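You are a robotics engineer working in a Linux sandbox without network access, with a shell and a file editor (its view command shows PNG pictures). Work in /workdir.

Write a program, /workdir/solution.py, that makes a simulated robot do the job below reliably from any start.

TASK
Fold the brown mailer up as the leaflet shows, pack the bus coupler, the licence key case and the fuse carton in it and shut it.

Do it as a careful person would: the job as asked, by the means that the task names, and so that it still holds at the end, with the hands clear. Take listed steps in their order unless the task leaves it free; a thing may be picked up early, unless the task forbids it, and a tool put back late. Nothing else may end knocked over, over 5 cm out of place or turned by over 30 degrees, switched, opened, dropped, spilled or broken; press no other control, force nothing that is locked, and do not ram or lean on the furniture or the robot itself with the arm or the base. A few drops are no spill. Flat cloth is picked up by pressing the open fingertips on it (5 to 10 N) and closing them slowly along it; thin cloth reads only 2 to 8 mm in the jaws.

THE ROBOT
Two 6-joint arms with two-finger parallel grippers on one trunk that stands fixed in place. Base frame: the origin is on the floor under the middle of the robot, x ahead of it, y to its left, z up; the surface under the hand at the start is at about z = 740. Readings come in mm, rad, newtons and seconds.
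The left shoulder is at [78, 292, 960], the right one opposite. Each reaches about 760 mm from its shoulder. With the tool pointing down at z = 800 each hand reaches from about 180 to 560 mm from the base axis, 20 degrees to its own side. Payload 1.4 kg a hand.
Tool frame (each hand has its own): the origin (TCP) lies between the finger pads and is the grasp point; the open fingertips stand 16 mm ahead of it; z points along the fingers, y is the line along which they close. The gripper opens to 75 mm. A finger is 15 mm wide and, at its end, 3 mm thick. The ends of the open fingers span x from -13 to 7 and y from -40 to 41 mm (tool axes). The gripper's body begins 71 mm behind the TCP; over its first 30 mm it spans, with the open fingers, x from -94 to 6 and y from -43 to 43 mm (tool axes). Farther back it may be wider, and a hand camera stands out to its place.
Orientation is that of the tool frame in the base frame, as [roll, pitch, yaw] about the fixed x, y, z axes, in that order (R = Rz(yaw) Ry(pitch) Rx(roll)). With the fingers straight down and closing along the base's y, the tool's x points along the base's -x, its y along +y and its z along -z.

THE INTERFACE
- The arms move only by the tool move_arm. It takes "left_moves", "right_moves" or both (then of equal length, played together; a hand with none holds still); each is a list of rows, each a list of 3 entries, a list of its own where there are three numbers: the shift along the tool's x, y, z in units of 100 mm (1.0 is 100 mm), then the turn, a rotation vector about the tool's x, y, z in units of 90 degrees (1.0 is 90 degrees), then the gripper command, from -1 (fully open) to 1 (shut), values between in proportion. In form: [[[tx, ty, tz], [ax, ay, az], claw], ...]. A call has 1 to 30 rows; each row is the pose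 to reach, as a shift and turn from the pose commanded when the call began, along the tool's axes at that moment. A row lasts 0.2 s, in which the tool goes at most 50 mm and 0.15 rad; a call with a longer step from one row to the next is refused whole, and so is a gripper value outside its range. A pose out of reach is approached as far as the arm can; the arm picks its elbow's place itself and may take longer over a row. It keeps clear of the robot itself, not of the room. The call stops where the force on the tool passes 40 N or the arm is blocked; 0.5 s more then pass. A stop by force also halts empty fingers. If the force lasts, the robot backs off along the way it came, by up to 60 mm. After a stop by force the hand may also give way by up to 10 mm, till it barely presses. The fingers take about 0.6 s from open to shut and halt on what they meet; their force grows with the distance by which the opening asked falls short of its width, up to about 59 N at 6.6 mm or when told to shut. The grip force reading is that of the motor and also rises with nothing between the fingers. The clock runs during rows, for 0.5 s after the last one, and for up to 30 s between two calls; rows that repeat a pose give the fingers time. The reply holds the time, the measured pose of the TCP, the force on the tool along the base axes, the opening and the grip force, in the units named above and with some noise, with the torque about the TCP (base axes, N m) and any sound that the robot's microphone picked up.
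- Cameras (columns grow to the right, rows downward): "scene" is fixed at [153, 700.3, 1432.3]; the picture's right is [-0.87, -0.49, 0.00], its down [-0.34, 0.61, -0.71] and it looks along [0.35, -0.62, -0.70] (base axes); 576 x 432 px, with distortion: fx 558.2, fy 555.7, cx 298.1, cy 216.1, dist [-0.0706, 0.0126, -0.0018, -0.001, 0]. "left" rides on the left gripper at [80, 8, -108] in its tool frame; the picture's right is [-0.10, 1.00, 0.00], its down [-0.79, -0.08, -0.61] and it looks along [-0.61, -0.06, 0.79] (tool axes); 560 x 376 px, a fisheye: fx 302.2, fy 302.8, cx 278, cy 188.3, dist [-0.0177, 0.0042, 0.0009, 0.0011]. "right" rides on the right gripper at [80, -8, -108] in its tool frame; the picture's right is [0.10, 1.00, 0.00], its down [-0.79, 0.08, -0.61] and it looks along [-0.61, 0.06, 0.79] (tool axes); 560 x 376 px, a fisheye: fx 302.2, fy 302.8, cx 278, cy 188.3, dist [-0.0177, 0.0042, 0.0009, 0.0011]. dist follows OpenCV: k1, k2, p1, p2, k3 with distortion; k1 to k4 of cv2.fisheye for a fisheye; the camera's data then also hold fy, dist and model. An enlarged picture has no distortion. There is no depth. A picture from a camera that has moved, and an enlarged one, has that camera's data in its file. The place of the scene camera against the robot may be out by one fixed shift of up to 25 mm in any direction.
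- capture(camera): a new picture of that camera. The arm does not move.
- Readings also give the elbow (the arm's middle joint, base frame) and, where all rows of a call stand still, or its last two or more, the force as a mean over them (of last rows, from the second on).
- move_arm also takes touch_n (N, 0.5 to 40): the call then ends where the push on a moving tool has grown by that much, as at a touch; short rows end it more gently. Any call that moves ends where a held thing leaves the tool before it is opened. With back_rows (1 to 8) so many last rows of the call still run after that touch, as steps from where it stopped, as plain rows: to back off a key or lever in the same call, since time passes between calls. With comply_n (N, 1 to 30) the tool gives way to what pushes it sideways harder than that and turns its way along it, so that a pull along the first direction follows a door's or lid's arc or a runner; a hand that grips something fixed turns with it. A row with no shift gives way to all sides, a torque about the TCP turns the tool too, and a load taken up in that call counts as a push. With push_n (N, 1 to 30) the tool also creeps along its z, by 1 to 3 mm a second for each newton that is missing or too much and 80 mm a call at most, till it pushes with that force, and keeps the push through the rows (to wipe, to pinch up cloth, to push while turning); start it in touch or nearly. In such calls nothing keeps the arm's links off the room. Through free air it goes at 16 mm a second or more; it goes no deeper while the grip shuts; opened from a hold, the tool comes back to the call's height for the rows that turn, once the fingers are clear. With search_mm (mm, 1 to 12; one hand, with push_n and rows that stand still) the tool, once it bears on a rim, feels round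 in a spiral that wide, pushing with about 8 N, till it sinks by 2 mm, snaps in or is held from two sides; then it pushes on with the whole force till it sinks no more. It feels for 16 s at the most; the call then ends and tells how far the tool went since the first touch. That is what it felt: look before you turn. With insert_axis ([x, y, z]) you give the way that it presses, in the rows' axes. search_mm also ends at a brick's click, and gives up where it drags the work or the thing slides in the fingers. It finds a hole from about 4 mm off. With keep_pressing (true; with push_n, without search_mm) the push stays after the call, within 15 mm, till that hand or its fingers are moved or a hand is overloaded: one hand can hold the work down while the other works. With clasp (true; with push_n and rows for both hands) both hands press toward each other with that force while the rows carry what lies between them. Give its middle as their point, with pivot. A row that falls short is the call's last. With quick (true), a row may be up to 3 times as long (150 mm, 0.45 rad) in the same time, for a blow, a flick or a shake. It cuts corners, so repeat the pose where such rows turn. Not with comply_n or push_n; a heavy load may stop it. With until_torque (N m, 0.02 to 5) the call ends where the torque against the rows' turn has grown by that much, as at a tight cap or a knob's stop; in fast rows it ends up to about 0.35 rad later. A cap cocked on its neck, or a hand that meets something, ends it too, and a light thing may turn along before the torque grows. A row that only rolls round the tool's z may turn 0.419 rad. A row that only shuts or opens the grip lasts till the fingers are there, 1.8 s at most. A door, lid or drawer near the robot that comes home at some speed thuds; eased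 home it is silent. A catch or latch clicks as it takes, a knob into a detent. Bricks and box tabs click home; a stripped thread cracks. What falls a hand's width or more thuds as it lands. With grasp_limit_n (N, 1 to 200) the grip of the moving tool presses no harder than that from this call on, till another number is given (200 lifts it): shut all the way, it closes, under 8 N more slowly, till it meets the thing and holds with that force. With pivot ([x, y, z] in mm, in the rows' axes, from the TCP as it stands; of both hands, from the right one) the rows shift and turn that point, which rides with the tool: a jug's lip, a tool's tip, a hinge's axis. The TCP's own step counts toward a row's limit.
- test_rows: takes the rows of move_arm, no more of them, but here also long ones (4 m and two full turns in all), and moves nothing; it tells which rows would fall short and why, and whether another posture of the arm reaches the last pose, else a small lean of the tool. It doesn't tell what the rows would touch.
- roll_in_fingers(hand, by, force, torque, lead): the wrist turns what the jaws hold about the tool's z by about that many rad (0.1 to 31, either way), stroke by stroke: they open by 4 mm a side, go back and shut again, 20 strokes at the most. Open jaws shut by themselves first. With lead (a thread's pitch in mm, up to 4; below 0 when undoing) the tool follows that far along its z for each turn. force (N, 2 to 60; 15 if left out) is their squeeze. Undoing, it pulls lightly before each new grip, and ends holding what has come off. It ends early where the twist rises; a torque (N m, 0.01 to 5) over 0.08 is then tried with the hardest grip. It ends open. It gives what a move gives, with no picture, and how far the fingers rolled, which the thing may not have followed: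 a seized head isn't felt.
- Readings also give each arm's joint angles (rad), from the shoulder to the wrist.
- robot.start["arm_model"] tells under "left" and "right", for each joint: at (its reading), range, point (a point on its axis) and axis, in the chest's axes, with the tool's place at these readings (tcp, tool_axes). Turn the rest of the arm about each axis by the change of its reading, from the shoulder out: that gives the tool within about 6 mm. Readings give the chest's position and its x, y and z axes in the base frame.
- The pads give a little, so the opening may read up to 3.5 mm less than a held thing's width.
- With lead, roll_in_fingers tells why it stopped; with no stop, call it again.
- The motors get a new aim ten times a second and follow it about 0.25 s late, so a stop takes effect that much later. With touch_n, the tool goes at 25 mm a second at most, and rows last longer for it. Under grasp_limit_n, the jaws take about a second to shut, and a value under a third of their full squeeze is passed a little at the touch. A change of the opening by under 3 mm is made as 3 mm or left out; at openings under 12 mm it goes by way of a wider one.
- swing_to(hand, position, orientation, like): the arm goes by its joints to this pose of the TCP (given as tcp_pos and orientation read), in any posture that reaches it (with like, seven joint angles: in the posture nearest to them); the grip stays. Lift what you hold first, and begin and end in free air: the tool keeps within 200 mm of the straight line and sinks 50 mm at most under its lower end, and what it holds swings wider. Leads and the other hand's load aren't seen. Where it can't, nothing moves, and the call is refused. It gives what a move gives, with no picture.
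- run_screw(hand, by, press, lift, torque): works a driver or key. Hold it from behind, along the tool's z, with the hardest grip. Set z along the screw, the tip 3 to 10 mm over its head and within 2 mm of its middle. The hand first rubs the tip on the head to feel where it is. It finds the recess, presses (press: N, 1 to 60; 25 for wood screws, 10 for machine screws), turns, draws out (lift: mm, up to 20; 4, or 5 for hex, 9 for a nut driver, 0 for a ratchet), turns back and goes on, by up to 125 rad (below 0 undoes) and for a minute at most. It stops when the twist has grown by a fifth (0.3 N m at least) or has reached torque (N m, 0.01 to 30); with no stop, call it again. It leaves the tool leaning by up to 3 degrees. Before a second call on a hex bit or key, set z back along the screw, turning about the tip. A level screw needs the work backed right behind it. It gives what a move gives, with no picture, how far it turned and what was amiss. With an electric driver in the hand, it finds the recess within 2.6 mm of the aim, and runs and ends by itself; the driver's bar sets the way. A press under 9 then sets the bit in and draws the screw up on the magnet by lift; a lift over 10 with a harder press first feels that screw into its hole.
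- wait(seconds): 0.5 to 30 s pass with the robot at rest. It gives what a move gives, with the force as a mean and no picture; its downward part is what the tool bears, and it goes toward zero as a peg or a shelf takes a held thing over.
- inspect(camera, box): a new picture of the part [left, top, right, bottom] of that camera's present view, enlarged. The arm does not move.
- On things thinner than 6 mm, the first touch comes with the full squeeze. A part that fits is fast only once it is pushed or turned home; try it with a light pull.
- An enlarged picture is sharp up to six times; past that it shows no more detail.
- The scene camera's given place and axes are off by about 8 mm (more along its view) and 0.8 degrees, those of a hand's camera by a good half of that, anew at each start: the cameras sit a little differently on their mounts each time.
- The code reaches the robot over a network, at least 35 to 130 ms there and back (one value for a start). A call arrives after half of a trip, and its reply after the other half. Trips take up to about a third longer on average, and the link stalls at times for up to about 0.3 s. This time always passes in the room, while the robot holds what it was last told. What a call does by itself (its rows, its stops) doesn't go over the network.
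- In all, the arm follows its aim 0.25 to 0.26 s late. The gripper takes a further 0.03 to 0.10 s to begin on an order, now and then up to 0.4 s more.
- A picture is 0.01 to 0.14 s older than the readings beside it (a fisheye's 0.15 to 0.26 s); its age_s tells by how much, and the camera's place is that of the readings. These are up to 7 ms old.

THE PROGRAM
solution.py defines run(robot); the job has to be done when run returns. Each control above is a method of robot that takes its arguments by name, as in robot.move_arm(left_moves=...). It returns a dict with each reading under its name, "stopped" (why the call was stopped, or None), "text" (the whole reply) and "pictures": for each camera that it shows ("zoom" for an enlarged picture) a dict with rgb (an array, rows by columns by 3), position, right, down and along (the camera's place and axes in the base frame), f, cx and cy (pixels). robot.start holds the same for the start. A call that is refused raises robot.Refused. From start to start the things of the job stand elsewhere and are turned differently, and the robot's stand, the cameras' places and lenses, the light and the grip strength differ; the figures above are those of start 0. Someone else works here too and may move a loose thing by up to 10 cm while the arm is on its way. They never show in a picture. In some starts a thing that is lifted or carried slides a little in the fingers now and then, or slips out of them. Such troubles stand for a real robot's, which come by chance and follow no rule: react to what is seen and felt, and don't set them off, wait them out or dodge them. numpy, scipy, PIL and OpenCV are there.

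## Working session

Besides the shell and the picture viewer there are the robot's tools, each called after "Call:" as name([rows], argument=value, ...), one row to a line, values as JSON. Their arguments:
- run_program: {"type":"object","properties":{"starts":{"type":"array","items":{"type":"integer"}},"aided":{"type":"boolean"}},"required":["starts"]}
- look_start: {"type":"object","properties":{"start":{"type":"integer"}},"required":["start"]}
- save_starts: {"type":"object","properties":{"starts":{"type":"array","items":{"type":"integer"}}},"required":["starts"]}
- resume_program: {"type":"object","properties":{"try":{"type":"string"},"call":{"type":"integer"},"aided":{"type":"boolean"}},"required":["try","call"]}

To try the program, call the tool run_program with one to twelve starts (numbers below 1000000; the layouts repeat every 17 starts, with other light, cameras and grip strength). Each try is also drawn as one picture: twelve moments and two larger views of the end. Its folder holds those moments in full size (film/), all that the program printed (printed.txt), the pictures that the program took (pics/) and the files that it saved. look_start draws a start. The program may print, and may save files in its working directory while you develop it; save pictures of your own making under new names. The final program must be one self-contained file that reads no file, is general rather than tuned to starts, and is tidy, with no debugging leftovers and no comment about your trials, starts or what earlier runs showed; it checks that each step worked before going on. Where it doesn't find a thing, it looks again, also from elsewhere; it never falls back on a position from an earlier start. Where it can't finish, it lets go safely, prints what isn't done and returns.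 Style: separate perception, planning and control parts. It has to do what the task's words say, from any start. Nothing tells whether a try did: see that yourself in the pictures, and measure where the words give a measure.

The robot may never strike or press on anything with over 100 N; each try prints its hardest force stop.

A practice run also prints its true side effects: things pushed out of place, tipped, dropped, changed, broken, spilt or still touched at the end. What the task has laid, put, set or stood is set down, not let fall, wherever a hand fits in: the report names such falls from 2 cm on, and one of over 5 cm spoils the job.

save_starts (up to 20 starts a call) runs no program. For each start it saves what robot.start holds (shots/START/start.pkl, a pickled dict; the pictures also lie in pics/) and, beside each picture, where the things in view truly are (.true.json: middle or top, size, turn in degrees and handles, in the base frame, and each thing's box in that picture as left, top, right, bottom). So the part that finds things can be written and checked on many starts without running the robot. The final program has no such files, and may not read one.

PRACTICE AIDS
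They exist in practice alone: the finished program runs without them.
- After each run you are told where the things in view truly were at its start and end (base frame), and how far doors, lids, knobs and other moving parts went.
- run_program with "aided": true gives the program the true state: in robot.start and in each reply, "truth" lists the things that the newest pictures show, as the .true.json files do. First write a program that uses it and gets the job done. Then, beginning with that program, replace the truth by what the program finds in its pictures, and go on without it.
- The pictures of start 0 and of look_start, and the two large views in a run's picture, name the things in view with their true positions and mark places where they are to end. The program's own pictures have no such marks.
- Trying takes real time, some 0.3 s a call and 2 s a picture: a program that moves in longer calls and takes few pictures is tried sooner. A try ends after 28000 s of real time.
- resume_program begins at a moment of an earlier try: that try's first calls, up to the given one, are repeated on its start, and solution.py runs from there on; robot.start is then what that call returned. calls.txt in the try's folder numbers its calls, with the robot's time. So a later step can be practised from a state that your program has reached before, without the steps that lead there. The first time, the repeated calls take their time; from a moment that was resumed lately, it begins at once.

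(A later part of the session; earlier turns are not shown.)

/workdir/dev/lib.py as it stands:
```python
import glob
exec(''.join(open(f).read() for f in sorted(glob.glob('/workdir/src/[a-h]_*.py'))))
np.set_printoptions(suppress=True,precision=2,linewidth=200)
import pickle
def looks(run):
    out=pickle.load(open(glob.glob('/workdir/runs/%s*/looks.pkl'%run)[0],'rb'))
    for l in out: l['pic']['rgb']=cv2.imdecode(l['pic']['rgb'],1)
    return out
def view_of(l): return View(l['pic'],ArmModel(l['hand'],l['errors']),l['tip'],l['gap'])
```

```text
truly, at the end (base frame, mm): brown mailer middle [393.0, -2.0, 741.0], turned -91.0 degrees; bus coupler middle [402.0, -11.0, 751.0], turned -91.0 degrees; brown mailer inside top [397.0, -2.0, 743.0], turned -91.0 degrees; licence key case middle [394.0, -11.0, 767.0], turned 87.0 degrees; fuse carton middle [381.0, 149.0, 748.0], turned 90.0 degrees; earplugs middle [302.0, -460.0, 762.0], turned -90.0 degrees; brown mailer right lid wing middle [457.0, -106.0, 861.0], turned to -0.1 degrees (shut 90.0, open 0.0); brown mailer right wall top middle [391.0, -87.0, 813.0], turned to 88.0 degrees (shut 90.0, open 0.0); folded blue t-shirt middle [495.0, -412.0, 771.0], turned -89.0 degrees; brown mailer left lid wing middle [459.0, 100.0, 861.0], turned to 1.1 degrees (shut 90.0, open 0.0); brown mailer left wall top middle [394.0, 83.0, 813.0], turned to 85.7 degrees (shut 90.0, open 0.0); brown mailer right front ear middle [361.0, -87.0, 777.0], turned to 89.4 degrees (shut 90.0, open 0.0); brown mailer right outer wall middle [391.0, -91.0, 777.0], turned to 89.6 degrees (shut 90.0, open 0.0); folded blue t-shirt middle [498.0, -408.0, 750.0], turned -91.0 degrees; brown mailer right inner wall middle [391.0, -84.0,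 778.0], turned to 91.4 degrees (shut 90.0, open 0.0); brown mailer left outer wall middle [394.0, 86.0, 777.0], turned to 89.6 degrees (shut 90.0, open 0.0)
truly, parts that move: brown mailer right inner wall turns from 90 (shut) to 0 (open) degrees: -0 at the start, -0 to 111.4 on the way, 91.4 at the end; brown mailer right back ear turns from 90 (shut) to 0 (open) degrees: 0 at the start, -27.9 to 145.3 on the way, 89.4 at the end; brown mailer right wall top turns from 90 (shut) to 0 (open) degrees: -0 at the start, -0 to 89.4 on the way, 88 at the end; brown mailer right lid wing turns from 90 (shut) to 0 (open) degrees: 0 at the start, -0.2 to 0.3 on the way, -0.1 at the end; brown mailer right outer wall turns from 90 (shut) to 0 (open) degrees: -0 at the start, -0 to 90.3 on the way, 89.6 at the end; brown mailer right front ear turns from 90 (shut) to 0 (open) degrees: -0 at the start, -7 to 149.3 on the way, 89.4 at the end; brown mailer back wall turns from 90 (shut) to 0 (open) degrees: -0 at the start, -0 to 146.8 on the way, 83.2 at the end; brown mailer front wall turns from 90 (shut) to 0 (open) degrees: 0 at the start, 0 to 138.5 on the way, 87.1 at the end

start 40: the program ran to its end; ended at 1017 s after 468 calls; force stops 0; side effects: none; picture: runs/084_start40/film.png
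truly, at the start (base frame, mm): brown mailer middle [346.0, 41.0, 741.0], turned -66.0 degrees; bus coupler middle [350.0, -237.0, 748.0], turned -165.0 degrees; brown mailer inside top [350.0, 43.0, 743.0], turned -66.0 degrees; licence key case middle [571.0, -109.0, 748.0], turned 35.0 degrees; fuse carton middle [446.0, 302.0, 748.0], turned 32.0 degrees; brown mailer right front ear middle [312.0, -92.0, 741.0], turned to -0.0 degrees (shut 90.0, open 0.0); brown mailer left outer wall middle [295.0, 154.0, 741.0], turned to -0.0 degrees (shut 90.0, open 0.0); brown mailer left front ear middle [224.0, 104.0, 741.0], turned to -0.0 degrees (shut 90.0, open 0.0); brown mailer left wall top middle [279.0, 190.0, 741.0], turned to -0.0 degrees (shut 90.0, open 0.0); brown mailer left back ear middle [380.0, 174.0, 741.0], turned to 0.0 degrees (shut 90.0, open 0.0); brown mailer right outer wall middle [397.0, -72.0, 741.0], turned to -0.0 degrees (shut 90.0, open 0.0); brown mailer right wall top middle [413.0, -107.0, 741.0], turned to -0.0 degrees (shut 90.0, open 0.0); brown mailer front wall middle [267.0, 5.0, 741.0], turned to 0.0 degrees (shut 90.0, open 0.0); brown mailer right inner wall middle [428.0, -142.0, 741.0], turned to -0.0 degrees (shut 90.0, open 0.0); brown mailer left inner wall middle [264.0, 224.0, 741.0], turned to -0.0 degrees (shut 90.0, open 0.0); brown mailer back wall middle [425.0, 77.0, 741.0], turned to -0.0 degrees (shut 90.0, open 0.0)
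truly, at the end (base frame, mm): brown mailer middle [377.0, 3.0, 741.0], turned -88.0 degrees; bus coupler middle [385.0, -4.0, 751.0], turned -87.0 degrees; brown mailer inside top [381.0, 3.0, 743.0], turned -88.0 degrees; licence key case middle [382.0, -10.0, 767.0], turned 91.0 degrees; fuse carton middle [381.0, 4.0, 783.0], turned -87.0 degrees; earplugs middle [252.0, -510.0, 762.0], turned -90.0 degrees; folded blue t-shirt middle [445.0, -462.0, 771.0], turned -89.0 degrees; brown mailer left wall top middle [374.0, 88.0, 813.0], turned to 89.8 degrees (shut 90.0, open 0.0); brown mailer right wall top middle [381.0, -82.0, 813.0], turned to 90.0 degrees (shut 90.0, open 0.0); folded blue t-shirt middle [448.0, -458.0, 750.0], turned -91.0 degrees; brown mailer left outer wall middle [374.0, 91.0, 777.0], turned to 89.6 degrees (shut 90.0, open 0.0); brown mailer right outer wall middle [381.0, -86.0, 777.0], turned to 89.6 degrees (shut 90.0, open 0.0); brown mailer left inner wall middle [374.0, 84.0, 778.0], turned to 89.6 degrees (shut 90.0, open 0.0); brown mailer left lid wing middle [377.0, 80.0, 784.0], turned to 89.9 degrees (shut 90.0, open 0.0); brown mailer right inner wall middle [381.0, -79.0, 778.0], turned to 89.4 degrees (shut 90.0, open 0.0); brown mailer right lid wing middle [383.0, -74.0, 784.0], turned to 91.4 degrees (shut 90.0, open 0.0)
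truly, parts that move: brown mailer right front ear turns from 90 (shut) to 0 (open) degrees: -0 at the start, -8.9 to 152.8 on the way, 89.5 at the end; brown mailer left outer wall turns from 90 (shut) to 0 (open) degrees: -0 at the start, -0 to 90.3 on the way, 89.6 at the end; brown mailer left front ear turns from 90 (shut) to 0 (open) degrees: -0 at the start, -8.9 to 154.1 on the way, 89.5 at the end; brown mailer left wall top turns from 90 (shut) to 0 (open) degrees: -0 at the start, -0 to 95.2 on the way, 89.8 at the end; brown mailer left back ear turns from 90 (shut) to 0 (open) degrees: 0 at the start, -27.1 to 150.7 on the way, 89.5 at the end; brown mailer right outer wall turns from 90 (shut) to 0 (open) degrees: -0 at the start, -0 to 90.3 on the way, 89.6 at the end; brown mailer right wall top turns from 90 (shut) to 0 (open) degrees: -0 at the start, -0.1 to 97.1 on the way, 90 at the end; brown mailer front wall turns from 90 (shut) to 0 (open) degrees: 0 at the start, 0 to 139.4 on the way, 89.3 at the end

start 43: the program ran to its end; ended at 1028 s after 462 calls; force stops 0; side effects: none; picture: runs/084_start43/film.png
truly, at the start (base frame, mm): brown mailer middle [403.0, 153.0, 741.0], turned -62.0 degrees; bus coupler middle [359.0, -181.0, 748.0], turned -37.0 degrees; brown mailer inside top [407.0, 155.0, 743.0], turned -62.0 degrees; licence key case middle [547.0, -155.0, 748.0], turned -163.0 degrees; fuse carton middle [697.0, 395.0, 748.0], turned 154.0 degrees; brown mailer right front ear middle [379.0, 17.0, 741.0], turned to -0.0 degrees (shut 90.0, open 0.0); brown mailer front wall middle [327.0, 112.0, 741.0], turned to 0.0 degrees (shut 90.0, open 0.0); brown mailer left outer wall middle [345.0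, 262.0, 741.0], turned to -0.0 degrees (shut 90.0, open 0.0); brown mailer left front ear middle [277.0, 207.0, 741.0], turned to -0.0 degrees (shut 90.0, open 0.0); brown mailer left wall top middle [327.0, 296.0, 741.0], turned to -0.0 degrees (shut 90.0, open 0.0); brown mailer right outer wall middle [462.0, 43.0, 741.0], turned to -0.0 degrees (shut 90.0, open 0.0); brown mailer right wall top middle [480.0, 9.0, 741.0], turned to -0.0 degrees (shut 90.0, open 0.0); brown mailer left inner wall middle [309.0, 330.0, 741.0], turned to -0.0 degrees (shut 90.0, open 0.0); brown mailer right inner wall middle [498.0, -24.0, 741.0], turned to -0.0 degrees (shut 90.0, open 0.0); brown mailer left back ear middle [428.0, 288.0, 741.0], turned to 0.0 degrees (shut 90.0, open 0.0); brown mailer back wall middle [480.0, 194.0, 741.0], turned to -0.0 degrees (shut 90.0, open 0.0)
truly, at the end (base frame, mm): brown mailer middle [400.0, -1.0, 741.0], turned -87.0 degrees; bus coupler middle [409.0, -10.0, 751.0], turned 93.0 degrees; brown mailer inside top [404.0, -1.0, 743.0], turned -87.0 degrees; licence key case middle [407.0, -22.0, 767.0], turned -86.0 degrees; fuse carton middle [401.0, 32.0, 771.0], turned 94.0 degrees; earplugs middle [302.0, -460.0, 762.0], turned -90.0 degrees; folded blue t-shirt middle [495.0, -412.0, 771.0], turned -89.0 degrees; brown mailer left wall top middle [396.0, 84.0, 813.0], turned to 90.1 degrees (shut 90.0, open 0.0); brown mailer right wall top middle [403.0, -86.0, 813.0], turned to 88.9 degrees (shut 90.0, open 0.0); folded blue t-shirt middle [498.0, -408.0, 750.0], turned -91.0 degrees; brown mailer left outer wall middle [396.0, 87.0, 777.0], turned to 89.6 degrees (shut 90.0, open 0.0); brown mailer right outer wall middle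 [403.0, -90.0, 777.0], turned to 89.6 degrees (shut 90.0, open 0.0); brown mailer left inner wall middle [396.0, 80.0, 778.0], turned to 89.3 degrees (shut 90.0, open 0.0); brown mailer left lid wing middle [399.0, 75.0, 784.0], turned to 91.7 degrees (shut 90.0, open 0.0); brown mailer right inner wall middle [403.0, -83.0, 778.0], turned to 90.5 degrees (shut 90.0, open 0.0); brown mailer right lid wing middle [405.0, -78.0, 784.0], turned to 91.1 degrees (shut 90.0, open 0.0)
truly, parts that move: brown mailer right front ear turns from 90 (shut) to 0 (open) degrees: -0 at the start, -9.4 to 148.9 on the way, 89.5 at the end; brown mailer front wall turns from 90 (shut) to 0 (open) degrees: 0 at the start, 0 to 139.6 on the way, 89.3 at the end; brown mailer left outer wall turns from 90 (shut) to 0 (open) degrees: -0 at the start, -0 to 90.3 on the way, 89.6 at the end; brown mailer left front ear turns from 90 (shut) to 0 (open) degrees: -0 at the start, -9.4 to 153.2 on the way, 89.5 at the end; brown mailer left wall top turns from 90 (shut) to 0 (open) degrees: -0 at the start, -0 to 94.4 on the way, 90.1 at the end; brown mailer right outer wall turns from 90 (shut) to 0 (open) degrees: -0 at the start, -0 to 90.3 on the way, 89.6 at the end; brown mailer right wall top turns from 90 (shut) to 0 (open) degrees: -0 at the start, -0.1 to 95.6 on the way, 88.9 at the end; brown mailer left inner wall turns from 90 (shut) to 0 (open) degrees: -0 at the start, -0 to 111.4 on the way, 89.3 at the end

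start 44: the program ran to its end; ended at 999 s after 452 calls; force stops 0; side effects: parcel coupler was dropped, not set down; bus coupler was let fall 9 cm into its place; picture: runs/084_start44/film.png
truly, at the start (base frame, mm): brown mailer middle [407.0, 117.0, 741.0], turned -96.0 degrees; bus coupler middle [555.0, -187.0, 748.0], turned 165.0 degrees; brown mailer inside top [411.0, 117.0, 743.0], turned -96.0 degrees; licence key case middle [351.0, -192.0, 748.0], turned -108.0 degrees; fuse carton middle [566.0, 302.0, 748.0], turned -129.0 degrees; brown mailer front wall middle [321.0, 126.0, 741.0], turned to 0.0 degrees (shut 90.0, open 0.0); brown mailer left front ear middle [333.0, 233.0, 741.0], turned to -0.0 degrees (shut 90.0, open 0.0); brown mailer right front ear middle [312.0, 18.0, 741.0], turned to -0.0 degrees (shut 90.0, open 0.0); brown mailer right inner wall middle [388.0, -83.0, 741.0], turned to -0.0 degrees (shut 90.0, open 0.0); brown mailer right wall top middle [391.0, -45.0, 741.0], turned to -0.0 degrees (shut 90.0, open 0.0); brown mailer left outer wall middle [419.0, 241.0, 741.0], turned to -0.0 degrees (shut 90.0, open 0.0); brown mailer right outer wall middle [395.0, -6.0, 741.0], turned to -0.0 degrees (shut 90.0, open 0.0); brown mailer left wall top middle [423.0, 279.0, 741.0], turned to -0.0 degrees (shut 90.0, open 0.0); brown mailer back wall middle [494.0, 109.0, 741.0], turned to -0.0 degrees (shut 90.0, open 0.0); brown mailer left inner wall middle [427.0, 317.0, 741.0], turned to -0.0 degrees (shut 90.0, open 0.0); brown mailer left back ear middle [503.0, 216.0, 741.0], turned to 0.0 degrees (shut 90.0, open 0.0)
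truly, at the end (base frame, mm): brown mailer middle [411.0, -2.0, 741.0], turned -87.0 degrees; bus coupler middle [400.0, -37.0, 751.0], turned -85.0 degrees; licence key case middle [415.0, -9.0, 767.0], turned -88.0 degrees; fuse carton middle [412.0, 3.0, 783.0], turned 93.0 degrees; earplugs middle [302.0, -460.0, 762.0], turned -90.0 degrees; folded blue t-shirt middle [496.0, -412.0, 771.0], turned -89.0 degrees; brown mailer left wall top middle [407.0, 83.0, 812.0], turned to 91.0 degrees (shut 90.0, open 0.0); brown mailer right wall top middle [416.0, -87.0, 813.0], turned to 88.9 degrees (shut 90.0, open 0.0); folded blue t-shirt middle [498.0, -408.0, 750.0], turned -91.0 degrees; brown mailer left outer wall middle [406.0, 86.0, 777.0], turned to 89.6 degrees (shut 90.0, open 0.0); brown mailer right outer wall middle [416.0, -90.0, 777.0], turned to 89.6 degrees (shut 90.0, open 0.0); brown mailer left inner wall middle [407.0, 79.0, 778.0], turned to 88.4 degrees (shut 90.0, open 0.0); brown mailer left lid wing middle [409.0, 74.0, 784.0], turned to 91.5 degrees (shut 90.0, open 0.0); brown mailer right inner wall middle [416.0, -83.0, 778.0], turned to 90.5 degrees (shut 90.0, open 0.0); brown mailer right lid wing middle [418.0, -78.0, 784.0], turned to 91.4 degrees (shut 90.0, open 0.0); brown mailer front wall middle [359.0, -5.0, 777.0], turned to 89.3 degrees (shut 90.0, open 0.0)
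truly, parts that move: brown mailer front wall turns from 90 (shut) to 0 (open) degrees: 0 at the start, 0 to 140.8 on the way, 89.3 at the end; brown mailer left front ear turns from 90 (shut) to 0 (open) degrees: -0 at the start, -11.9 to 154.9 on the way, 89.5 at the end; brown mailer right front ear turns from 90 (shut) to 0 (open) degrees: -0 at the start, -11.9 to 148 on the way, 89.5 at the end; brown mailer right inner wall turns from 90 (shut) to 0 (open) degrees: -0 at the start, -0.1 to 111.4 on the way, 90.5 at the end; brown mailer right wall top turns from 90 (shut) to 0 (open) degrees: -0 at the start, -0 to 94.6 on the way, 88.9 at the end; brown mailer left outer wall turns from 90 (shut) to 0 (open) degrees: -0 at the start, -0 to 90.3 on the way, 89.6 at the end; brown mailer right outer wall turns from 90 (shut) to 0 (open) degrees: -0 at the start, -0 to 90.3 on the way, 89.6 at the end; brown mailer left wall top turns from 90 (shut) to 0 (open) degrees: -0 at the start, -0 to 93.2 on the way, 91 at the end

start 49: the program ran to its end; ended at 859 s after 388 calls; force stops 0; side effects: shirt plugs tipped; shirt plugs was pushed out of place; picture: runs/084_start49/film.png
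truly, at the start (base frame, mm): brown mailer middle [450.0, -10.0, 741.0], turned -78.0 degrees; bus coupler middle [613.0, -157.0, 748.0], turned 20.0 degrees; brown mailer inside top [454.0, -10.0, 743.0], turned -78.0 degrees; licence key case middle [655.0, -273.0, 748.0], turned -55.0 degrees; fuse carton middle [491.0, 379.0, 748.0], turned 33.0 degrees; earplugs middle [402.0, -510.0, 762.0], turned -90.0 degrees; brown mailer left front ear middle [344.0, 77.0, 741.0], turned to -0.0 degrees (shut 90.0, open 0.0); brown mailer front wall middle [366.0, -29.0, 741.0], turned to 0.0 degrees (shut 90.0, open 0.0); brown mailer left wall top middle [416.0, 149.0, 741.0], turned to -0.0 degrees (shut 90.0, open 0.0); brown mailer left outer wall middle [424.0, 111.0, 741.0], turned to -0.0 degrees (shut 90.0, open 0.0); brown mailer left inner wall middle [407.0, 186.0, 741.0], turned to -0.0 degrees (shut 90.0, open 0.0); folded blue t-shirt middle [596.0, -462.0, 771.0], turned -89.0 degrees; folded blue t-shirt middle [598.0, -458.0, 750.0], turned -91.0 degrees; brown mailer left back ear middle [511.0, 113.0, 741.0], turned to 0.0 degrees (shut 90.0, open 0.0); brown mailer right front ear middle [390.0, -134.0, 741.0], turned to -0.0 degrees (shut 90.0, open 0.0); brown mailer back wall middle [536.0, 8.0, 741.0], turned to -0.0 degrees (shut 90.0, open 0.0)
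truly, at the end (base frame, mm): brown mailer middle [412.0, 10.0, 741.0], turned -90.0 degrees; bus coupler middle [692.0, -203.0, 748.0], turned 18.0 degrees; brown mailer inside top [416.0, 10.0, 743.0], turned -90.0 degrees; licence key case middle [655.0, -273.0, 748.0], turned -55.0 degrees; fuse carton middle [492.0, 381.0, 748.0], turned 33.0 degrees; brown mailer right inner wall middle [413.0, -122.0, 820.0], turned to 69.7 degrees (shut 90.0, open 0.0); earplugs middle [403.0, -490.0, 762.0], turned -53.0 degrees; brown mailer left lid wing middle [461.0, 113.0, 862.0], turned to 1.0 degrees (shut 90.0, open 0.0); brown mailer left wall top middle [412.0, 95.0, 813.0], turned to 87.1 degrees (shut 90.0, open 0.0); brown mailer right lid wing middle [463.0, -93.0, 862.0], turned to -0.7 degrees (shut 90.0, open 0.0); brown mailer left outer wall middle [412.0, 98.0, 777.0], turned to 89.6 degrees (shut 90.0, open 0.0); brown mailer right front ear middle [382.0, -77.0, 777.0], turned to 86.1 degrees (shut 90.0, open 0.0); brown mailer right outer wall middle [413.0, -107.0, 763.0], turned to 37.3 degrees (shut 90.0, open 0.0); brown mailer left inner wall middle [412.0, 91.0, 778.0], turned to 92.3 degrees (shut 90.0, open 0.0); brown mailer right back ear middle [441.0, -76.0, 775.0], turned to 87.3 degrees (shut 90.0, open 0.0); brown mailer tuck flap middle [460.0, 10.0, 944.0], turned to 0.4 degrees (shut 90.0, open 0.0)
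truly, parts that move: brown mailer left front ear turns from 90 (shut) to 0 (open) degrees: -0 at the start, -7.5 to 158.9 on the way, 89.5 at the end; brown mailer front wall turns from 90 (shut) to 0 (open) degrees: 0 at the start, -0.1 to 138.7 on the way, 86.7 at the end; brown mailer left wall top turns from 90 (shut) to 0 (open) degrees: -0 at the start, -0 to 89.7 on the way, 87.1 at the end; brown mailer left outer wall turns from 90 (shut) to 0 (open) degrees: -0 at the start, -0.8 to 90.3 on the way, 89.6 at the end; brown mailer left inner wall turns from 90 (shut) to 0 (open) degrees: -0 at the start, -0 to 112.5 on the way, 92.3 at the end; brown mailer left back ear turns from 90 (shut) to 0 (open) degrees: 0 at the start, -22.9 to 147.7 on the way, 89.5 at the end; brown mailer right front ear turns from 90 (shut) to 0 (open) degrees: -0 at the start, -7.5 to 151.7 on the way, 86.1 at the end; brown mailer back wall turns from 90 (shut) to 0 (open) degrees: -0 at the start, -0 to 144.9 on the way, 90.8 at the end

start 50: the program ran to its end; ended at 1183 s after 560 calls; force stops 0; side effects: none; picture: runs/084_start50/film.png
truly, at the start (base frame, mm): brown mailer middle [294.0, -49.0, 741.0], turned -112.0 degrees; bus coupler middle [287.0, -300.0, 748.0], turned 95.0 degrees; brown mailer inside top [297.0, -50.0, 743.0], turned -112.0 degrees; licence key case middle [456.0, -303.0, 748.0], turned 50.0 degrees; fuse carton middle [599.0, 262.0, 748.0], turned -145.0 degrees; brown mailer left outer wall middle [341.0, 66.0, 741.0], turned to -0.0 degrees (shut 90.0, open 0.0); brown mailer left wall top middle [356.0, 102.0, 741.0], turned to -0.0 degrees (shut 90.0, open 0.0); brown mailer left front ear middle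 [256.0, 84.0, 741.0], turned to -0.0 degrees (shut 90.0, open 0.0); brown mailer left inner wall middle [370.0, 137.0, 741.0], turned to -0.0 degrees (shut 90.0, open 0.0); brown mailer left back ear middle [414.0, 18.0, 741.0], turned to 0.0 degrees (shut 90.0, open 0.0); brown mailer front wall middle [214.0, -15.0, 741.0], turned to 0.0 degrees (shut 90.0, open 0.0); brown mailer right back ear middle [332.0, -181.0, 741.0], turned to 0.0 degrees (shut 90.0, open 0.0); brown mailer right wall top middle [231.0, -199.0, 741.0], turned to -0.0 degrees (shut 90.0, open 0.0); brown mailer right lid wing middle [413.0, -209.0, 741.0], turned to 0.0 degrees (shut 90.0, open 0.0); brown mailer back wall middle [374.0, -82.0, 741.0], turned to -0.0 degrees (shut 90.0, open 0.0); brown mailer right outer wall middle [246.0, -163.0, 741.0], turned to -0.0 degrees (shut 90.0, open 0.0)
truly, at the end (base frame, mm): brown mailer middle [390.0, 5.0, 741.0], turned -84.0 degrees; licence key case middle [396.0, -4.0, 767.0], turned 98.0 degrees; fuse carton middle [395.0, 9.0, 783.0], turned 98.0 degrees; brown mailer left wall top middle [381.0, 89.0, 813.0], turned to 89.0 degrees (shut 90.0, open 0.0); earplugs middle [252.0, -560.0, 762.0], turned -90.0 degrees; brown mailer right wall top middle [399.0, -80.0, 813.0], turned to 89.1 degrees (shut 90.0, open 0.0); folded blue t-shirt middle [445.0, -512.0, 771.0], turned -89.0 degrees; brown mailer left front ear middle [352.0, 86.0, 776.0], turned to 89.5 degrees (shut 90.0, open 0.0); brown mailer left outer wall middle [381.0, 93.0, 777.0], turned to 89.6 degrees (shut 90.0, open 0.0); brown mailer left inner wall middle [382.0, 86.0, 778.0], turned to 90.4 degrees (shut 90.0, open 0.0); brown mailer left lid wing middle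 [385.0, 81.0, 784.0], turned to 91.7 degrees (shut 90.0, open 0.0); folded blue t-shirt middle [448.0, -508.0, 750.0], turned -91.0 degrees; brown mailer right outer wall middle [399.0, -83.0, 777.0], turned to 89.6 degrees (shut 90.0, open 0.0); brown mailer right inner wall middle [399.0, -76.0, 778.0], turned to 90.3 degrees (shut 90.0, open 0.0); brown mailer right lid wing middle [400.0, -71.0, 784.0], turned to 91.2 degrees (shut 90.0, open 0.0); brown mailer lid middle [390.0, 5.0, 810.0], turned to 91.6 degrees (shut 90.0, open 0.0)
truly, parts that move: brown mailer left outer wall turns from 90 (shut) to 0 (open) degrees: -0 at the start, -0 to 90.3 on the way, 89.6 at the end; brown mailer left wall top turns from 90 (shut) to 0 (open) degrees: -0 at the start, -0 to 92.3 on the way, 89 at the end; brown mailer left front ear turns from 90 (shut) to 0 (open) degrees: -0 at the start, -9.7 to 154.1 on the way, 89.5 at the end; brown mailer left inner wall turns from 90 (shut) to 0 (open) degrees: -0 at the start, -0 to 112.5 on the way, 90.4 at the end; brown mailer left back ear turns from 90 (shut) to 0 (open) degrees: 0 at the start, -25.5 to 154.1 on the way, 89.5 at the end; brown mailer front wall turns from 90 (shut) to 0 (open) degrees: 0 at the start, 0 to 139.8 on the way, 89.3 at the end; brown mailer right back ear turns from 90 (shut) to 0 (open) degrees: 0 at the start, -25.5 to 145.1 on the way, 89.5 at the end; brown mailer right wall top turns from 90 (shut) to 0 (open) degrees: -0 at the start, -0 to 93.5 on the way, 89.1 at the end

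start 41: the program ran to its end; ended at 793 s after 351 calls; force stops 1, the hardest at 40 N; side effects: none; picture: runs/084_start41/film.png
truly, at the start (base frame, mm): brown mailer middle [434.0, -3.0, 741.0], turned -60.0 degrees; bus coupler middle [348.0, -296.0, 748.0], turned 136.0 degrees; brown mailer inside top [438.0, -1.0, 743.0], turned -60.0 degrees; licence key case middle [646.0, -298.0, 748.0], turned -129.0 degrees; fuse carton middle [598.0, 267.0, 748.0], turned -44.0 degrees; brown mailer left wall top middle [353.0, 138.0, 741.0], turned to -0.0 degrees (shut 90.0, open 0.0); brown mailer left front ear middle [307.0, 48.0, 741.0], turned to -0.0 degrees (shut 90.0, open 0.0); brown mailer left outer wall middle [373.0, 105.0, 741.0], turned to -0.0 degrees (shut 90.0, open 0.0); brown mailer left inner wall middle [335.0, 171.0, 741.0], turned to -0.0 degrees (shut 90.0, open 0.0); brown mailer right front ear middle [413.0, -139.0, 741.0], turned to -0.0 degrees (shut 90.0, open 0.0); brown mailer left back ear middle [455.0, 133.0, 741.0], turned to 0.0 degrees (shut 90.0, open 0.0); brown mailer front wall middle [359.0, -46.0, 741.0], turned to 0.0 degrees (shut 90.0, open 0.0); brown mailer right outer wall middle [496.0, -111.0, 741.0], turned to -0.0 degrees (shut 90.0, open 0.0); brown mailer right wall top middle [515.0, -145.0, 741.0], turned to -0.0 degrees (shut 90.0, open 0.0); brown mailer right inner wall middle [534.0, -178.0, 741.0], turned to -0.0 degrees (shut 90.0, open 0.0); brown mailer back wall middle [510.0, 40.0, 741.0], turned to -0.0 degrees (shut 90.0, open 0.0)
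truly, at the end (base frame, mm): brown mailer middle [398.0, 1.0, 741.0], turned -90.0 degrees; bus coupler middle [347.0, -297.0, 748.0], turned 137.0 degrees; brown mailer inside top [402.0, 1.0, 743.0], turned -90.0 degrees; licence key case middle [646.0, -298.0, 748.0], turned -129.0 degrees; fuse carton middle [646.0, 297.0, 748.0], turned -44.0 degrees; brown mailer left inner wall middle [398.0, 114.0, 826.0], turned to 70.4 degrees (shut 90.0, open 0.0); brown mailer left wall top middle [398.0, 136.0, 799.0], turned to 14.4 degrees (shut 90.0, open 0.0); brown mailer right inner wall middle [397.0, -200.0, 743.0], turned to 0.4 degrees (shut 90.0, open 0.0); brown mailer left lid wing middle [463.0, 103.0, 861.0], turned to -1.4 degrees (shut 90.0, open 0.0); brown mailer right lid wing middle [462.0, -103.0, 861.0], turned to -0.2 degrees (shut 90.0, open 0.0); brown mailer right wall top middle [397.0, -162.0, 742.0], turned to 0.7 degrees (shut 90.0, open 0.0); brown mailer left outer wall middle [398.0, 112.0, 769.0], turned to 49.6 degrees (shut 90.0, open 0.0); brown mailer left front ear middle [365.0, 86.0, 778.0], turned to 89.2 degrees (shut 90.0, open 0.0); brown mailer right front ear middle [364.0, -85.0, 778.0], turned to 87.5 degrees (shut 90.0, open 0.0); earplugs middle [352.0, -560.0, 762.0], turned -90.0 degrees; brown mailer right outer wall middle [397.0, -123.0, 742.0], turned to 0.4 degrees (shut 90.0, open 0.0)
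truly, parts that move: brown mailer left wall top turns from 90 (shut) to 0 (open) degrees: -0 at the start, -0 to 96.7 on the way, 14.4 at the end; brown mailer left front ear turns from 90 (shut) to 0 (open) degrees: -0 at the start, -8.2 to 155.2 on the way, 89.2 at the end; brown mailer left outer wall turns from 90 (shut) to 0 (open) degrees: -0 at the start, -0.2 to 90.3 on the way, 49.6 at the end; brown mailer left inner wall turns from 90 (shut) to 0 (open) degrees: -0 at the start, -0 to 112.5 on the way, 70.4 at the end; brown mailer right front ear turns from 90 (shut) to 0 (open) degrees: -0 at the start, -8.2 to 149.4 on the way, 87.5 at the end; brown mailer left back ear turns from 90 (shut) to 0 (open) degrees: 0 at the start, -27.2 to 151.9 on the way, 89.1 at the end; brown mailer front wall turns from 90 (shut) to 0 (open) degrees: 0 at the start, 0 to 139.1 on the way, 82.5 at the end; brown mailer right outer wall turns from 90 (shut) to 0 (open) degrees: -0 at the start, -0 to 9.9 on the way, 0.4 at the end
```

```bash
cd /workdir; cp -r src bak/src_084; for s in 34 36 39; do echo "--- $s"; grep -v '^\[' runs/084_start$s/out.txt | cut -c1-210 | tail -n 22; done
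```

```text
--- 34
obs 171 r 391,1,0 e-2,-1,-0 B63/63 F90/88 L-1/-0 rbe86/85 rfe88/90
obs 199 l 391,4,1 e1,1,-1 B65/64 F89/88 L-2/-0 lbe94/90 lfe88/90
== turn_in_ears 199 t=460
obs 210 l 390,4,1 e1,1,-1 B87/86 F89/88 L-1/-0
obs 233 l 396,-2,-1 e0,-0,-0 B86/85 F88/87 L-2/-0 lo87/90 lt98/89 li89/90
obs 264 r 398,1,0 e-1,-1,-0 B87/86 F89/88 L-2/-0 ro87/90 rt89/90 ri89/90
== roll_sides 264 t=613
FAULT put_in 276
>> 278 Starting with the bus coupler again: left the tool (fault)
let_go 278 left the tool (fault)
obs 290 r 399,0,0 e-1,-1,-0 B87/86 F89/88 L-2/-0
obs 322 r 395,-0,-0 e-1,-0,-1 B86/86 F89/87 L-0/-0
obs 344 r 394,-0,-0 e-1,-0,-1 B86/86 F89/87 L-0/-0
obs 366 l 396,1,-0 e1,1,-1 B86/86 F89/87 L-1/-0
== pack_things 366 t=787
obs 406 r 390,-0,-1 e-1,-1,-1 B87/86 F88/87 L1/1 rw95/91 T69/70
obs 428 l 390,1,-0 e0,-0,-0 B90/90 F89/88 L1/1 lw94/91
== fold_flaps 428 t=926
FAULT draw_lid 428
>> 438 Letting go of the lid fold: fault
let_go 438 fault
FAIL 464 <run_path>.Failure: the mailer was not seen where and as it should be [('stages', 2042), ('shut', 1907), ('achieve', 1871), ('spy_observe', 2030), ('observe', 1372)]
--- 36
obs 196 r 383,10,89 e-2,-2,-0 B72/71 F79/81 L-5/-0
obs 209 r 393,-4,0 e-3,-5,-0 B71/73 F90/88 L5/-0
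== raise_ends 209 t=475
obs 229 r 392,-1,0 e-3,-2,-0 B64/63 F90/88 L-1/-0 rbe82/83 rfe1/0
obs 243 r 392,-1,0 e-3,-2,-1 B64/63 F90/88 L-1/-0 rbe82/83 rfe88/89
obs 271 l 392,4,0 e-2,2,-0 B66/65 F90/88 L-2/-0 lbe94/90 lfe92/92
== turn_in_ears 271 t=638
FAULT straighten_back 271
obs 294 l 397,-1,-1 e-1,-0,-0 B67/66 F89/87 L-2/-0 lo80/90 lt98/88 li88/92
obs 305 l 393,0,2 e-1,-1,0 B71/67 F89/90 L-1/1
obs 316 l 390,1,3 e-1,-1,0 B72/67 F89/90 L-2/1
obs 327 l 387,1,3 e-1,-2,0 B71/68 F90/90 L-1/1
obs 345 l 389,2,1 e-1,-0,-0 B69/67 F90/88 L-1/1 lo79/90 lt89/86 li89/93
obs 356 l 386,2,3 e-1,-1,0 B71/68 F90/90 L-1/1
obs 367 l 385,3,3 e-0,-0,1 B71/68 F90/90 L-1/1
obs 378 l 383,3,3 e-1,-1,0 B71/68 F91/90 L-1/1
obs 396 l 385,2,1 e-1,-1,-0 B69/67 F91/89 L-2/1 lo79/90 lt89/84 li89/95
obs 407 l 382,3,3 e-1,-1,0 B71/68 F91/90 L-1/1
obs 418 l 381,3,3 e-1,-1,0 B71/68 F91/90 L-1/1
obs 429 l 380,3,3 e-1,-1,0 B70/68 F92/90 L-1/1
obs 447 l 382,2,2 e-1,-0,0 B69/68 F91/90 L-1/1 lo81/90 lt101/84 li85/95
FAIL 447 <run_path>.Failure: the left outer would not fold [('run', 2023), ('script', 2095), ('stages', 2042), ('roll_sides', 1896), ('achieve', 1876)]
--- 39
obs 149 r 382,8,90 e-1,-0,0 B84/86 F2/1 L6/-0
obs 172 r 382,11,89 e-2,0,-0 B69/71 F81/82 L7/-0
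obs 185 r 396,-4,0 e-1,-3,-0 B71/74 F89/87 L6/-0
== raise_ends 185 t=401
obs 205 r 396,-1,0 e-1,-1,-1 B63/63 F88/87 L-0/-0 rbe86/85 rfe89/88
obs 233 l 396,-1,0 e-0,0,-0 B65/64 F89/88 L-2/-0 lbe90/88 lfe88/90
== turn_in_ears 233 t=528
obs 244 l 396,-2,0 e-1,-1,-0 B87/86 F89/88 L-1/-0
FAULT raise_side 244
>> 253 Letting go of the left outer fold: the side wall is not in the jaws
let_go 253 the side wall is not in the jaws
obs 266 l 394,-6,-1 e0,-1,-0 B82/81 F81/81 L-1/-0 lo2/0 lt-1/0 li-4/-0
obs 305 l 400,-8,-1 e0,-1,0 B84/83 F88/87 L-2/-0 lo87/90 lt101/86 li86/93
obs 336 r 401,-4,-1 e-1,-0,-0 B85/83 F89/88 L-3/-0 ro87/90 rt89/88 ri89/91
== roll_sides 336 t=768
obs 362 r 395,-5,-1 e-1,-1,-0 B84/83 F89/87 L-2/-0
obs 394 r 395,-5,-2 e-2,-1,-0 B84/83 F89/87 L-2/-0
FAULT put_in 412
>> 416 Starting with the fuse carton again: left the tool (fault)
let_go 416 left the tool (fault)
obs 428 l 396,-5,-1 e-0,-1,0 B84/83 F88/87 L-2/-0
FAIL 438 <run_path>.Failure: the fuse carton was not found [('script', 2095), ('stages', 2042), ('pack_things', 1900), ('pack', 1750), ('find_things', 1341)]
```

```bash
cd /workdir; for s in 49 41; do echo "--- $s"; grep -v '^\[' runs/084_start$s/out.txt | cut -c1-210 | tail -n 34; done
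```

```text
--- 49
layout 15
gauge [ 2.9 -0.3 -0.2]
== make_room 103 t=198
FAULT raise_back 103
obs 151 r 428,21,90 e0,-0,1 B83/84 F1/0 L2/-0
obs 174 r 428,23,90 e0,0,0 B71/70 F80/82 L-2/-0
obs 187 r 406,-2,0 e-1,-3,1 B70/73 F90/88 L6/-0
== raise_ends 187 t=410
obs 207 r 406,-0,0 e-1,-1,0 B62/62 F90/88 L-1/-0 rbe87/87 rfe85/89
obs 235 l 407,0,0 e0,1,1 B66/65 F89/88 L-2/-1 lbe90/87 lfe93/94
== turn_in_ears 235 t=535
obs 246 l 407,-0,0 e-0,-0,1 B86/85 F89/88 L-1/-0
obs 269 l 413,-6,-1 e1,-0,1 B84/83 F89/88 L-1/-0 lo86/90 lt99/88 li89/91
FAULT lock_side 285
obs 315 r 413,-3,-1 e0,-3,0 B86/84 F89/88 L-3/-0 ro54/52 rt22/49 ri91/65
>> 319 Letting go of the right outer fold: the side wall is not in the jaws
let_go 319 the side wall is not in the jaws
obs 332 r 426,72,2 e1,-6,0 B92/91 F86/87 L-0/0 ro52/42 rt89/12 ri89/70
obs 344 r 414,-4,0 e1,-12,0 B93/91 F88/87 L-2/0
>> 348 Letting go of the right outer fold: the side wall is not in the jaws
let_go 348 the side wall is not in the jaws
obs 361 r 420,33,0 e-0,-5,0 B92/91 F84/83 L-1/0 ro43/38 rt-15/14 ri99/70
obs 373 r 413,4,0 e2,-6,0 B93/91 F90/88 L-2/0
>> 375 Letting go of the right outer fold: stopped in row 4 (right hand): the arm was blocked; the commanded pose is now the measured one
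let_go 375 stopped in row 4 (right hand): the arm was blocked; the commanded pose is now the measured
obs 388 r 415,3,0 e0,-6,0 B92/91 F88/87 L-1/0 ro41/37 rt4/13 ri82/70
FAIL 388 <run_path>.Failure: the right outer and the right top would not fold [('run', 2023), ('script', 2095), ('stages', 2042), ('roll_sides', 1896), ('achieve', 1876)]
--- 41
layout 15
gauge [-4.1 -1.4 -0.1]
== make_room 91 t=179
FAULT raise_back 91
obs 139 r 387,14,92 e1,-1,-0 B84/86 F1/0 L2/-0
obs 162 r 387,17,92 e0,-1,-0 B72/71 F79/82 L-4/-0
obs 175 r 393,-4,1 e0,-3,1 B72/74 F89/88 L5/-0
== raise_ends 175 t=393
obs 195 r 393,-1,0 e0,-1,1 B65/64 F89/88 L-1/-0 rbe91/86 rfe80/88
obs 223 l 391,0,1 e1,-0,1 B64/63 F90/88 L-1/-0 lbe94/89 lfe88/91
== turn_in_ears 223 t=521
obs 234 l 391,1,1 e1,0,1 B87/86 F89/88 L-2/-0
>> 246 Letting go of the left outer fold: stopped in row 2 (left hand): the force on the tool passed its limit at 40 N (the readings are from after the stop); the commanded pose is now the measured one
let_go 246 stopped in row 2 (left hand): the force on the tool passed its limit at 40 N (the readings
obs 259 l 398,-4,-1 e0,-1,1 B86/85 F89/87 L-2/-0 lo88/90 lt99/70 li89/109
FAULT lock_side 266
obs 296 l 392,-5,-1 e1,-0,1 B84/82 F90/89 L-3/-0 lo51/52 lt37/50 li71/63
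>> 300 Letting go of the left outer fold: the side wall is not in the jaws
let_go 300 the side wall is not in the jaws
obs 313 l 406,-33,-2 e1,-1,1 B82/79 F78/77 L-6/-0 lo49/50 lt72/15 li2/71
obs 325 l 394,-3,-0 e1,-1,-0 B78/77 F90/88 L-4/-0
obs 336 l 394,-3,-0 e1,-1,0 B88/86 F89/88 L-5/-1
>> 338 Letting go of the left outer fold: stopped in row 4 (left hand): the arm was blocked; the commanded pose is now the measured one
let_go 338 stopped in row 4 (left hand): the arm was blocked; the commanded pose is now the measured 
obs 351 l 395,-2,0 e1,-1,0 B86/84 F83/82 L-4/-1 lo48/50 lt67/14 li8/70
FAIL 351 <run_path>.Failure: the left outer and the left inner would not fold [('run', 2023), ('script', 2095), ('stages', 2042), ('roll_sides', 1896), ('achieve', 1876)]
```

```bash
cd /workdir/dev; cat lg.py | head -40; python3 lg.py 084_start49 283 320 | cut -c1-200; grep -v '^\[' ../runs/084_start38/out.txt | cut -c1-200 | sed -n 8,20p; python3 t13.py 084 | cut -c1-200 | tail -30
```

```text
"""lg.py RUN_startS from to [checkpoint for gauge]: tips in the true box frame and crease angles per move"""
import sys
exec(open('/workdir/dev/lib.py').read())
_h=open('/workdir/dev/hook.py').read(); exec(_h[_h.index('def pack('):_h.index('def run(')])
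np.set_printoptions(precision=0)
d=glob.glob('/workdir/runs/%s*'%sys.argv[1])[0]; a,b=int(sys.argv[2]),int(sys.argv[3]); only=sys.argv[4].split(',') if len(sys.argv)>4 else None
cps=sorted(glob.glob(d+'/cp_*.pkl'))
if cps: n,j,G,T=pickle.load(open(cps[0],'rb')); models=unpack(j).arms.models
else:
    import re,base64
    n,j,G,T=pickle.loads(base64.b64decode(re.search(r"STATE='([^']*)'",open(d+'/solution.py').read()).group(1))); models=unpack(j).arms.models
SHORT={'front wall':'F','back wall':'B','lid':'L','tuck flap':'T'}
f=None; f0=None; prev={}
for n,r in pickle.load(open(d+'/log.pkl','rb')):
    T={t['name']:t for t in r.get('truth',[])}
    if 'brown mailer' in T: t=T['brown mailer']; f=Frame(t['centre'][0]+G[0],t['centre'][1]+G[1],t['yaw']+90+G[2]); tilt=t['tilt']
    if not a<=n<=b or 'cmd' not in r: continue
    f0=f0 or f; s=''
    for h in HANDS:
        R=Rotation.from_euler('xyz',r[h+'_orientation']).as_matrix(); p=vec(*r[h+'_tcp_pos'])+16*R[:,2]
        tip=models[h].true_tip(p,R)[0]; q=inverse(h,p,R)[0]; F=np.linalg.lstsq(give(h,q),r['cmd'][h]-q,rcond=None)[0]
        if np.linalg.norm(f0.to_local(tip)[:2])<300: s+=' %s%s F%s g%.0f'%(h[0],f0.to_local(tip).astype(int),np.round(f0.R.T@F).astype(int),r[h+'_gripper_width'])
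    ang=' '.join('%s=%.0f'%(k,t['now']) for k,t in sorted((SHORT.get(n_[13:],''.join(w[0] for w in n_.split()[2:])),t) for n_,t in T.items() if 'now' in t) if (abs(t['now'])>1.5 and not only) or (only and k in only))
    snd=[w for w in ('click','thud','stopped') if w in r['text']]
    print(n,s.replace('[ ','[').replace('  ',' ').replace('  ',' '),'|',ang,'|',f0.to_local(f.origin)[:2].astype(int),'%.0f'%wrap(f.yaw-f0.yaw),'tilt %s'%tilt if tilt else '',*snd)
283  l[-53 39 44] F[-1 0 -15] g2 r[-23 -95 112] F[-1 -1 1] g0 | F=88 lbe=89 lfe=89 liw=91 low=90 lwt=88 rfe=89 riw=6 row=84 rwt=6 | [0 0] 0 
285  l[-53 39 44] F[-1 0 -15] g2 r[25 -77 28] F[2 0 -1] g29 | B=83 F=88 lfe=89 liw=91 low=90 lwt=88 rbe=89 rfe=89 riw=69 row=89 rwt=91 | [0 0] 0 
286  l[-53 39 44] F[-1 0 -15] g2 r[27 -85 29] F[1 -1 0] g8 | B=84 F=88 lfe=89 liw=91 low=90 lwt=88 rbe=90 rfe=90 riw=111 row=90 rwt=69 | [1 1] 1 
287  l[-53 39 44] F[-1 0 -15] g2 r[27 -85 29] F[1 -1 0] g9 | B=84 F=88 lfe=89 liw=91 low=90 lwt=88 rbe=90 rfe=90 riw=110 row=90 rwt=70 | [1 1] 1 
288  l[-53 39 44] F[-1 0 -15] g2 r[27 -85 29] F[2 0 -2] g9 | B=84 F=88 lfe=89 liw=91 low=90 lwt=88 rbe=90 rfe=90 riw=110 row=90 rwt=70 | [1 1] 1 
289  l[-53 39 44] F[-1 0 -15] g2 r[29 -84 29] F[1 0 -1] g13 | B=84 F=88 lfe=89 liw=91 low=90 lwt=88 rbe=89 rfe=89 riw=108 row=90 rwt=69 | [1 1] 1 
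290  l[-53 39 44] F[-1 0 -15] g2 r[29 -84 29] F[1 0 -1] g13 | B=84 F=88 lfe=89 liw=91 low=90 lwt=88 rbe=89 rfe=90 riw=107 row=90 rwt=70 | [1 1] 1 
291  l[-53 39 44] F[-1 0 -15] g2 r[30 -85 29] F[-1 -1 1] g8 | B=84 F=88 lfe=89 liw=91 low=90 lwt=88 rbe=90 rfe=90 riw=112 row=90 rwt=68 | [1 1] 1 
292  l[-53 39 44] F[-1 0 -15] g2 r[30 -84 29] F[0 -1 1] g9 | B=84 F=88 lfe=89 liw=91 low=90 lwt=88 rbe=90 rfe=90 riw=111 row=90 rwt=69 | [1 1] 1 
293  l[-53 39 44] F[-1 0 -15] g2 r[30 -84 29] F[1 0 -1] g9 | B=84 F=88 lfe=89 liw=91 low=90 lwt=88 rbe=90 rfe=90 riw=111 row=90 rwt=69 | [1 1] 1 
294  l[-53 39 44] F[-1 0 -15] g2 r[30 -84 29] F[1 0 -1] g13 | B=84 F=88 lfe=89 liw=91 low=90 lwt=88 rbe=89 rfe=90 riw=107 row=90 rwt=70 | [1 1] 1 
295  l[-53 39 44] F[-1 0 -15] g2 r[30 -84 29] F[1 0 -1] g13 | B=84 F=88 lfe=89 liw=91 low=90 lwt=88 rbe=89 rfe=90 riw=107 row=90 rwt=70 | [1 1] 1 
296  l[-53 39 44] F[-1 0 -15] g2 r[30 -84 29] F[-1 -1 1] g8 | B=84 F=88 lfe=89 liw=91 low=90 lwt=88 rbe=90 rfe=90 riw=112 row=90 rwt=68 | [1 1] 1 
297  l[-53 39 44] F[-1 0 -15] g2 r[30 -84 29] F[-1 -1 1] g9 | B=84 F=88 lfe=89 liw=91 low=90 lwt=88 rbe=90 rfe=90 riw=112 row=90 rwt=68 | [1 1] 1 
298  l[-53 39 44] F[-1 0 -15] g2 r[30 -84 29] F[1 -1 0] g9 | B=84 F=88 lfe=89 liw=91 low=90 lwt=88 rbe=90 rfe=90 riw=112 row=90 rwt=68 | [1 1] 1 
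299  l[-53 39 44] F[-1 0 -15] g2 r[30 -83 29] F[0 -1 0] g13 | B=84 F=88 lfe=89 liw=91 low=90 lwt=88 rbe=89 rfe=90 riw=107 row=90 rwt=70 | [1 1] 1 
300  l[-53 39 44] F[-1 0 -15] g2 r[30 -83 29] F[0 -1 0] g13 | B=84 F=88 lfe=89 liw=91 low=90 lwt=88 rbe=89 rfe=90 riw=107 row=90 rwt=70 | [1 1] 1 
301  l[-53 40 44] F[-1 -1 -15] g2 r[30 -84 29] F[-1 -1 1] g8 | B=84 F=88 lfe=89 liw=91 low=90 lwt=88 rbe=90 rfe=90 riw=111 row=90 rwt=69 | [1 2] 1 
302  l[-53 40 44] F[-1 -1 -15] g2 r[30 -84 29] F[-1 -1 1] g9 | B=84 F=88 lfe=89 liw=91 low=90 lwt=88 rbe=90 rfe=90 riw=111 row=90 rwt=69 | [1 2] 1 
303  l[-53 40 44] F[-1 -1 -15] g2 r[30 -84 29] F[0 -1 0] g9 | B=84 F=88 lfe=89 liw=91 low=90 lwt=88 rbe=90 rfe=90 riw=111 row=90 rwt=69 | [1 2] 1 
304  l[-53 39 44] F[-1 0 -15] g2 r[30 -83 30] F[0 -1 0] g13 | B=84 F=88 lfe=89 liw=91 low=90 lwt=88 rbe=89 rfe=89 riw=106 row=90 rwt=70 | [1 1] 1 
305  l[-53 39 44] F[-1 0 -15] g2 r[30 -83 30] F[1 -1 0] g13 | B=84 F=88 lfe=89 liw=92 low=90 lwt=88 rbe=89 rfe=89 riw=106 row=90 rwt=70 | [1 1] 1 
306  l[-53 39 44] F[-1 0 -15] g2 r[29 -84 28] F[0 -1 0] g30 | B=84 F=88 lfe=89 liw=92 low=90 lwt=88 rbe=89 rfe=89 riw=100 row=89 rwt=68 | [1 1] 0 
307  l[-53 39 44] F[-1 0 -15] g2 r[-45 -86 118] F[0 0 1] g30 | B=84 F=88 lbe=89 lfe=89 liw=92 low=90 lwt=88 rfe=89 riw=65 row=52 rwt=49 | [1 1] 0 
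308  l[-53 39 44] F[-1 0 -15] g2 | B=84 F=88 lbe=89 lfe=89 liw=92 low=90 lwt=88 rfe=89 riw=65 | [1 1] 0 
309  l[-53 39 44] F[-1 0 -15] g2 r[ 14 -235 191] F[0 1 -1] g75 | B=84 F=88 lbe=89 lfe=89 liw=92 low=90 lwt=88 rfe=89 riw=65 | [1 1] 0 
311  l[-53 39 44] F[-1 0 -15] g2 r[-18 -141 213] F[0 0 0] g75 | B=84 F=88 lbe=89 lfe=89 liw=92 low=90 lwt=88 rfe=89 | [1 1] 0 
313  l[-53 39 44] F[-1 0 -15] g2 r[-55 -204 197] F[0 0 1] g75 | B=84 F=88 lbe=89 lfe=89 liw=92 low=90 lwt=88 rfe=89 riw=65 | [1 1] 0 
315  l[-53 39 44] F[-1 0 -15] g2 | B=84 F=88 lbe=89 lfe=89 liw=92 low=90 lwt=88 rfe=89 riw=65 | [1 1] 0 
316  l[-53 39 44] F[-1 0 -15] g2 | B=84 F=88 lbe=89 lfe=89 liw=92 low=90 lwt=88 rfe=89 riw=65 | [1 1] 0 
317  l[-53 39 44] F[-1 0 -15] g2 r[-12 -115 62] F[1 3 -1] g61 | F=88 lbe=89 lfe=89 liw=92 low=90 lwt=88 rbe=86 rfe=89 riw=65 row=52 rwt=49 | [1 1] 0 
318  l[-28 69 43] F[-3 -5 -16] g3 r[57 -46 72] F[4 -2 -9] g30 | F=82 lfe=90 liw=92 low=90 lwt=87 rbe=146 rfe=89 riw=102 row=82 rwt=11 | [38 39] 7 
319  l[-28 69 43] F[-3 -5 -16] g3 r[70 -80 72] F[-1 2 -7] g0 | F=82 lfe=90 liw=92 low=90 lwt=87 rbe=88 rfe=89 riw=74 row=61 rwt=24 | [38 39] 7 
320  l[-35 70 40] F[0 0 1] g23 r[43 -84 41] F[0 0 -2] g0 | F=87 lfe=89 liw=92 low=90 lwt=87 rbe=87 rfe=89 riw=76 row=42 rwt=15 | [ 8 66] 6 
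obs 183 r 395,-1,1 e-1,-1,-0 B65/64 F89/88 L-1/-0 rbe91/89 rfe88/89
obs 211 l 396,1,2 e0,0,-0 B66/65 F89/88 L-2/-0 lbe94/90 lfe88/92
== turn_in_ears 211 t=494
obs 222 l 396,1,2 e-0,1,-0 B88/86 F89/88 L-3/-0
FAULT lock_side 230
obs 260 l 400,-3,1 e-0,0,-0 B86/85 F88/87 L-3/-0 lo52/52 lt31/51 li79/64
obs 278 l 401,-4,0 e0,-0,1 B87/86 F89/87 L-2/-0 lo88/90 lt89/92 li89/88
obs 309 r 404,1,2 e-1,0,-0 B87/86 F88/88 L-2/-0 ro88/90 rt89/91 ri89/88
== roll_sides 309 t=713
obs 335 r 404,1,2 e-0,-0,-0 B86/86 F88/87 L-0/-0
obs 357 r 404,1,2 e-0,-0,-0 B86/86 F88/87 L-1/-0
obs 389 l 404,1,2 e0,0,0 B87/86 F88/87 L-1/-0
== pack_things 389 t=856
084_start34 grip 45 l11 l0 r11 r0  bus coupler@441-442 moved [-30. -65.  86.] near 125; licence key case@441-442 moved [-31. -61.  86.] near 109; fuse carton@441-442 moved [-32. -58.  84.] near 96; bu
084_start35 grip 36 l11 l0 r0 
084_start36 grip 44 l11 l0 
084_start37 grip 44 l11 l0 r11 r0 
084_start38 grip 44 l11 l0 
084_start39 grip 40 l0 l0 l12 l0 
084_start40 grip 41 l11 l0 r11 r0 
084_start41 grip 46 l11 l0 
084_start43 grip 43 l11 l0 
084_start44 grip 42 l11 l0 r12 r0 
084_start49 grip 42 l11 l0 r0 
084_start50 grip 42 l11 l0 r11 r0  fuse carton@410-411 moved [22.  3.  0.] near 63;
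```

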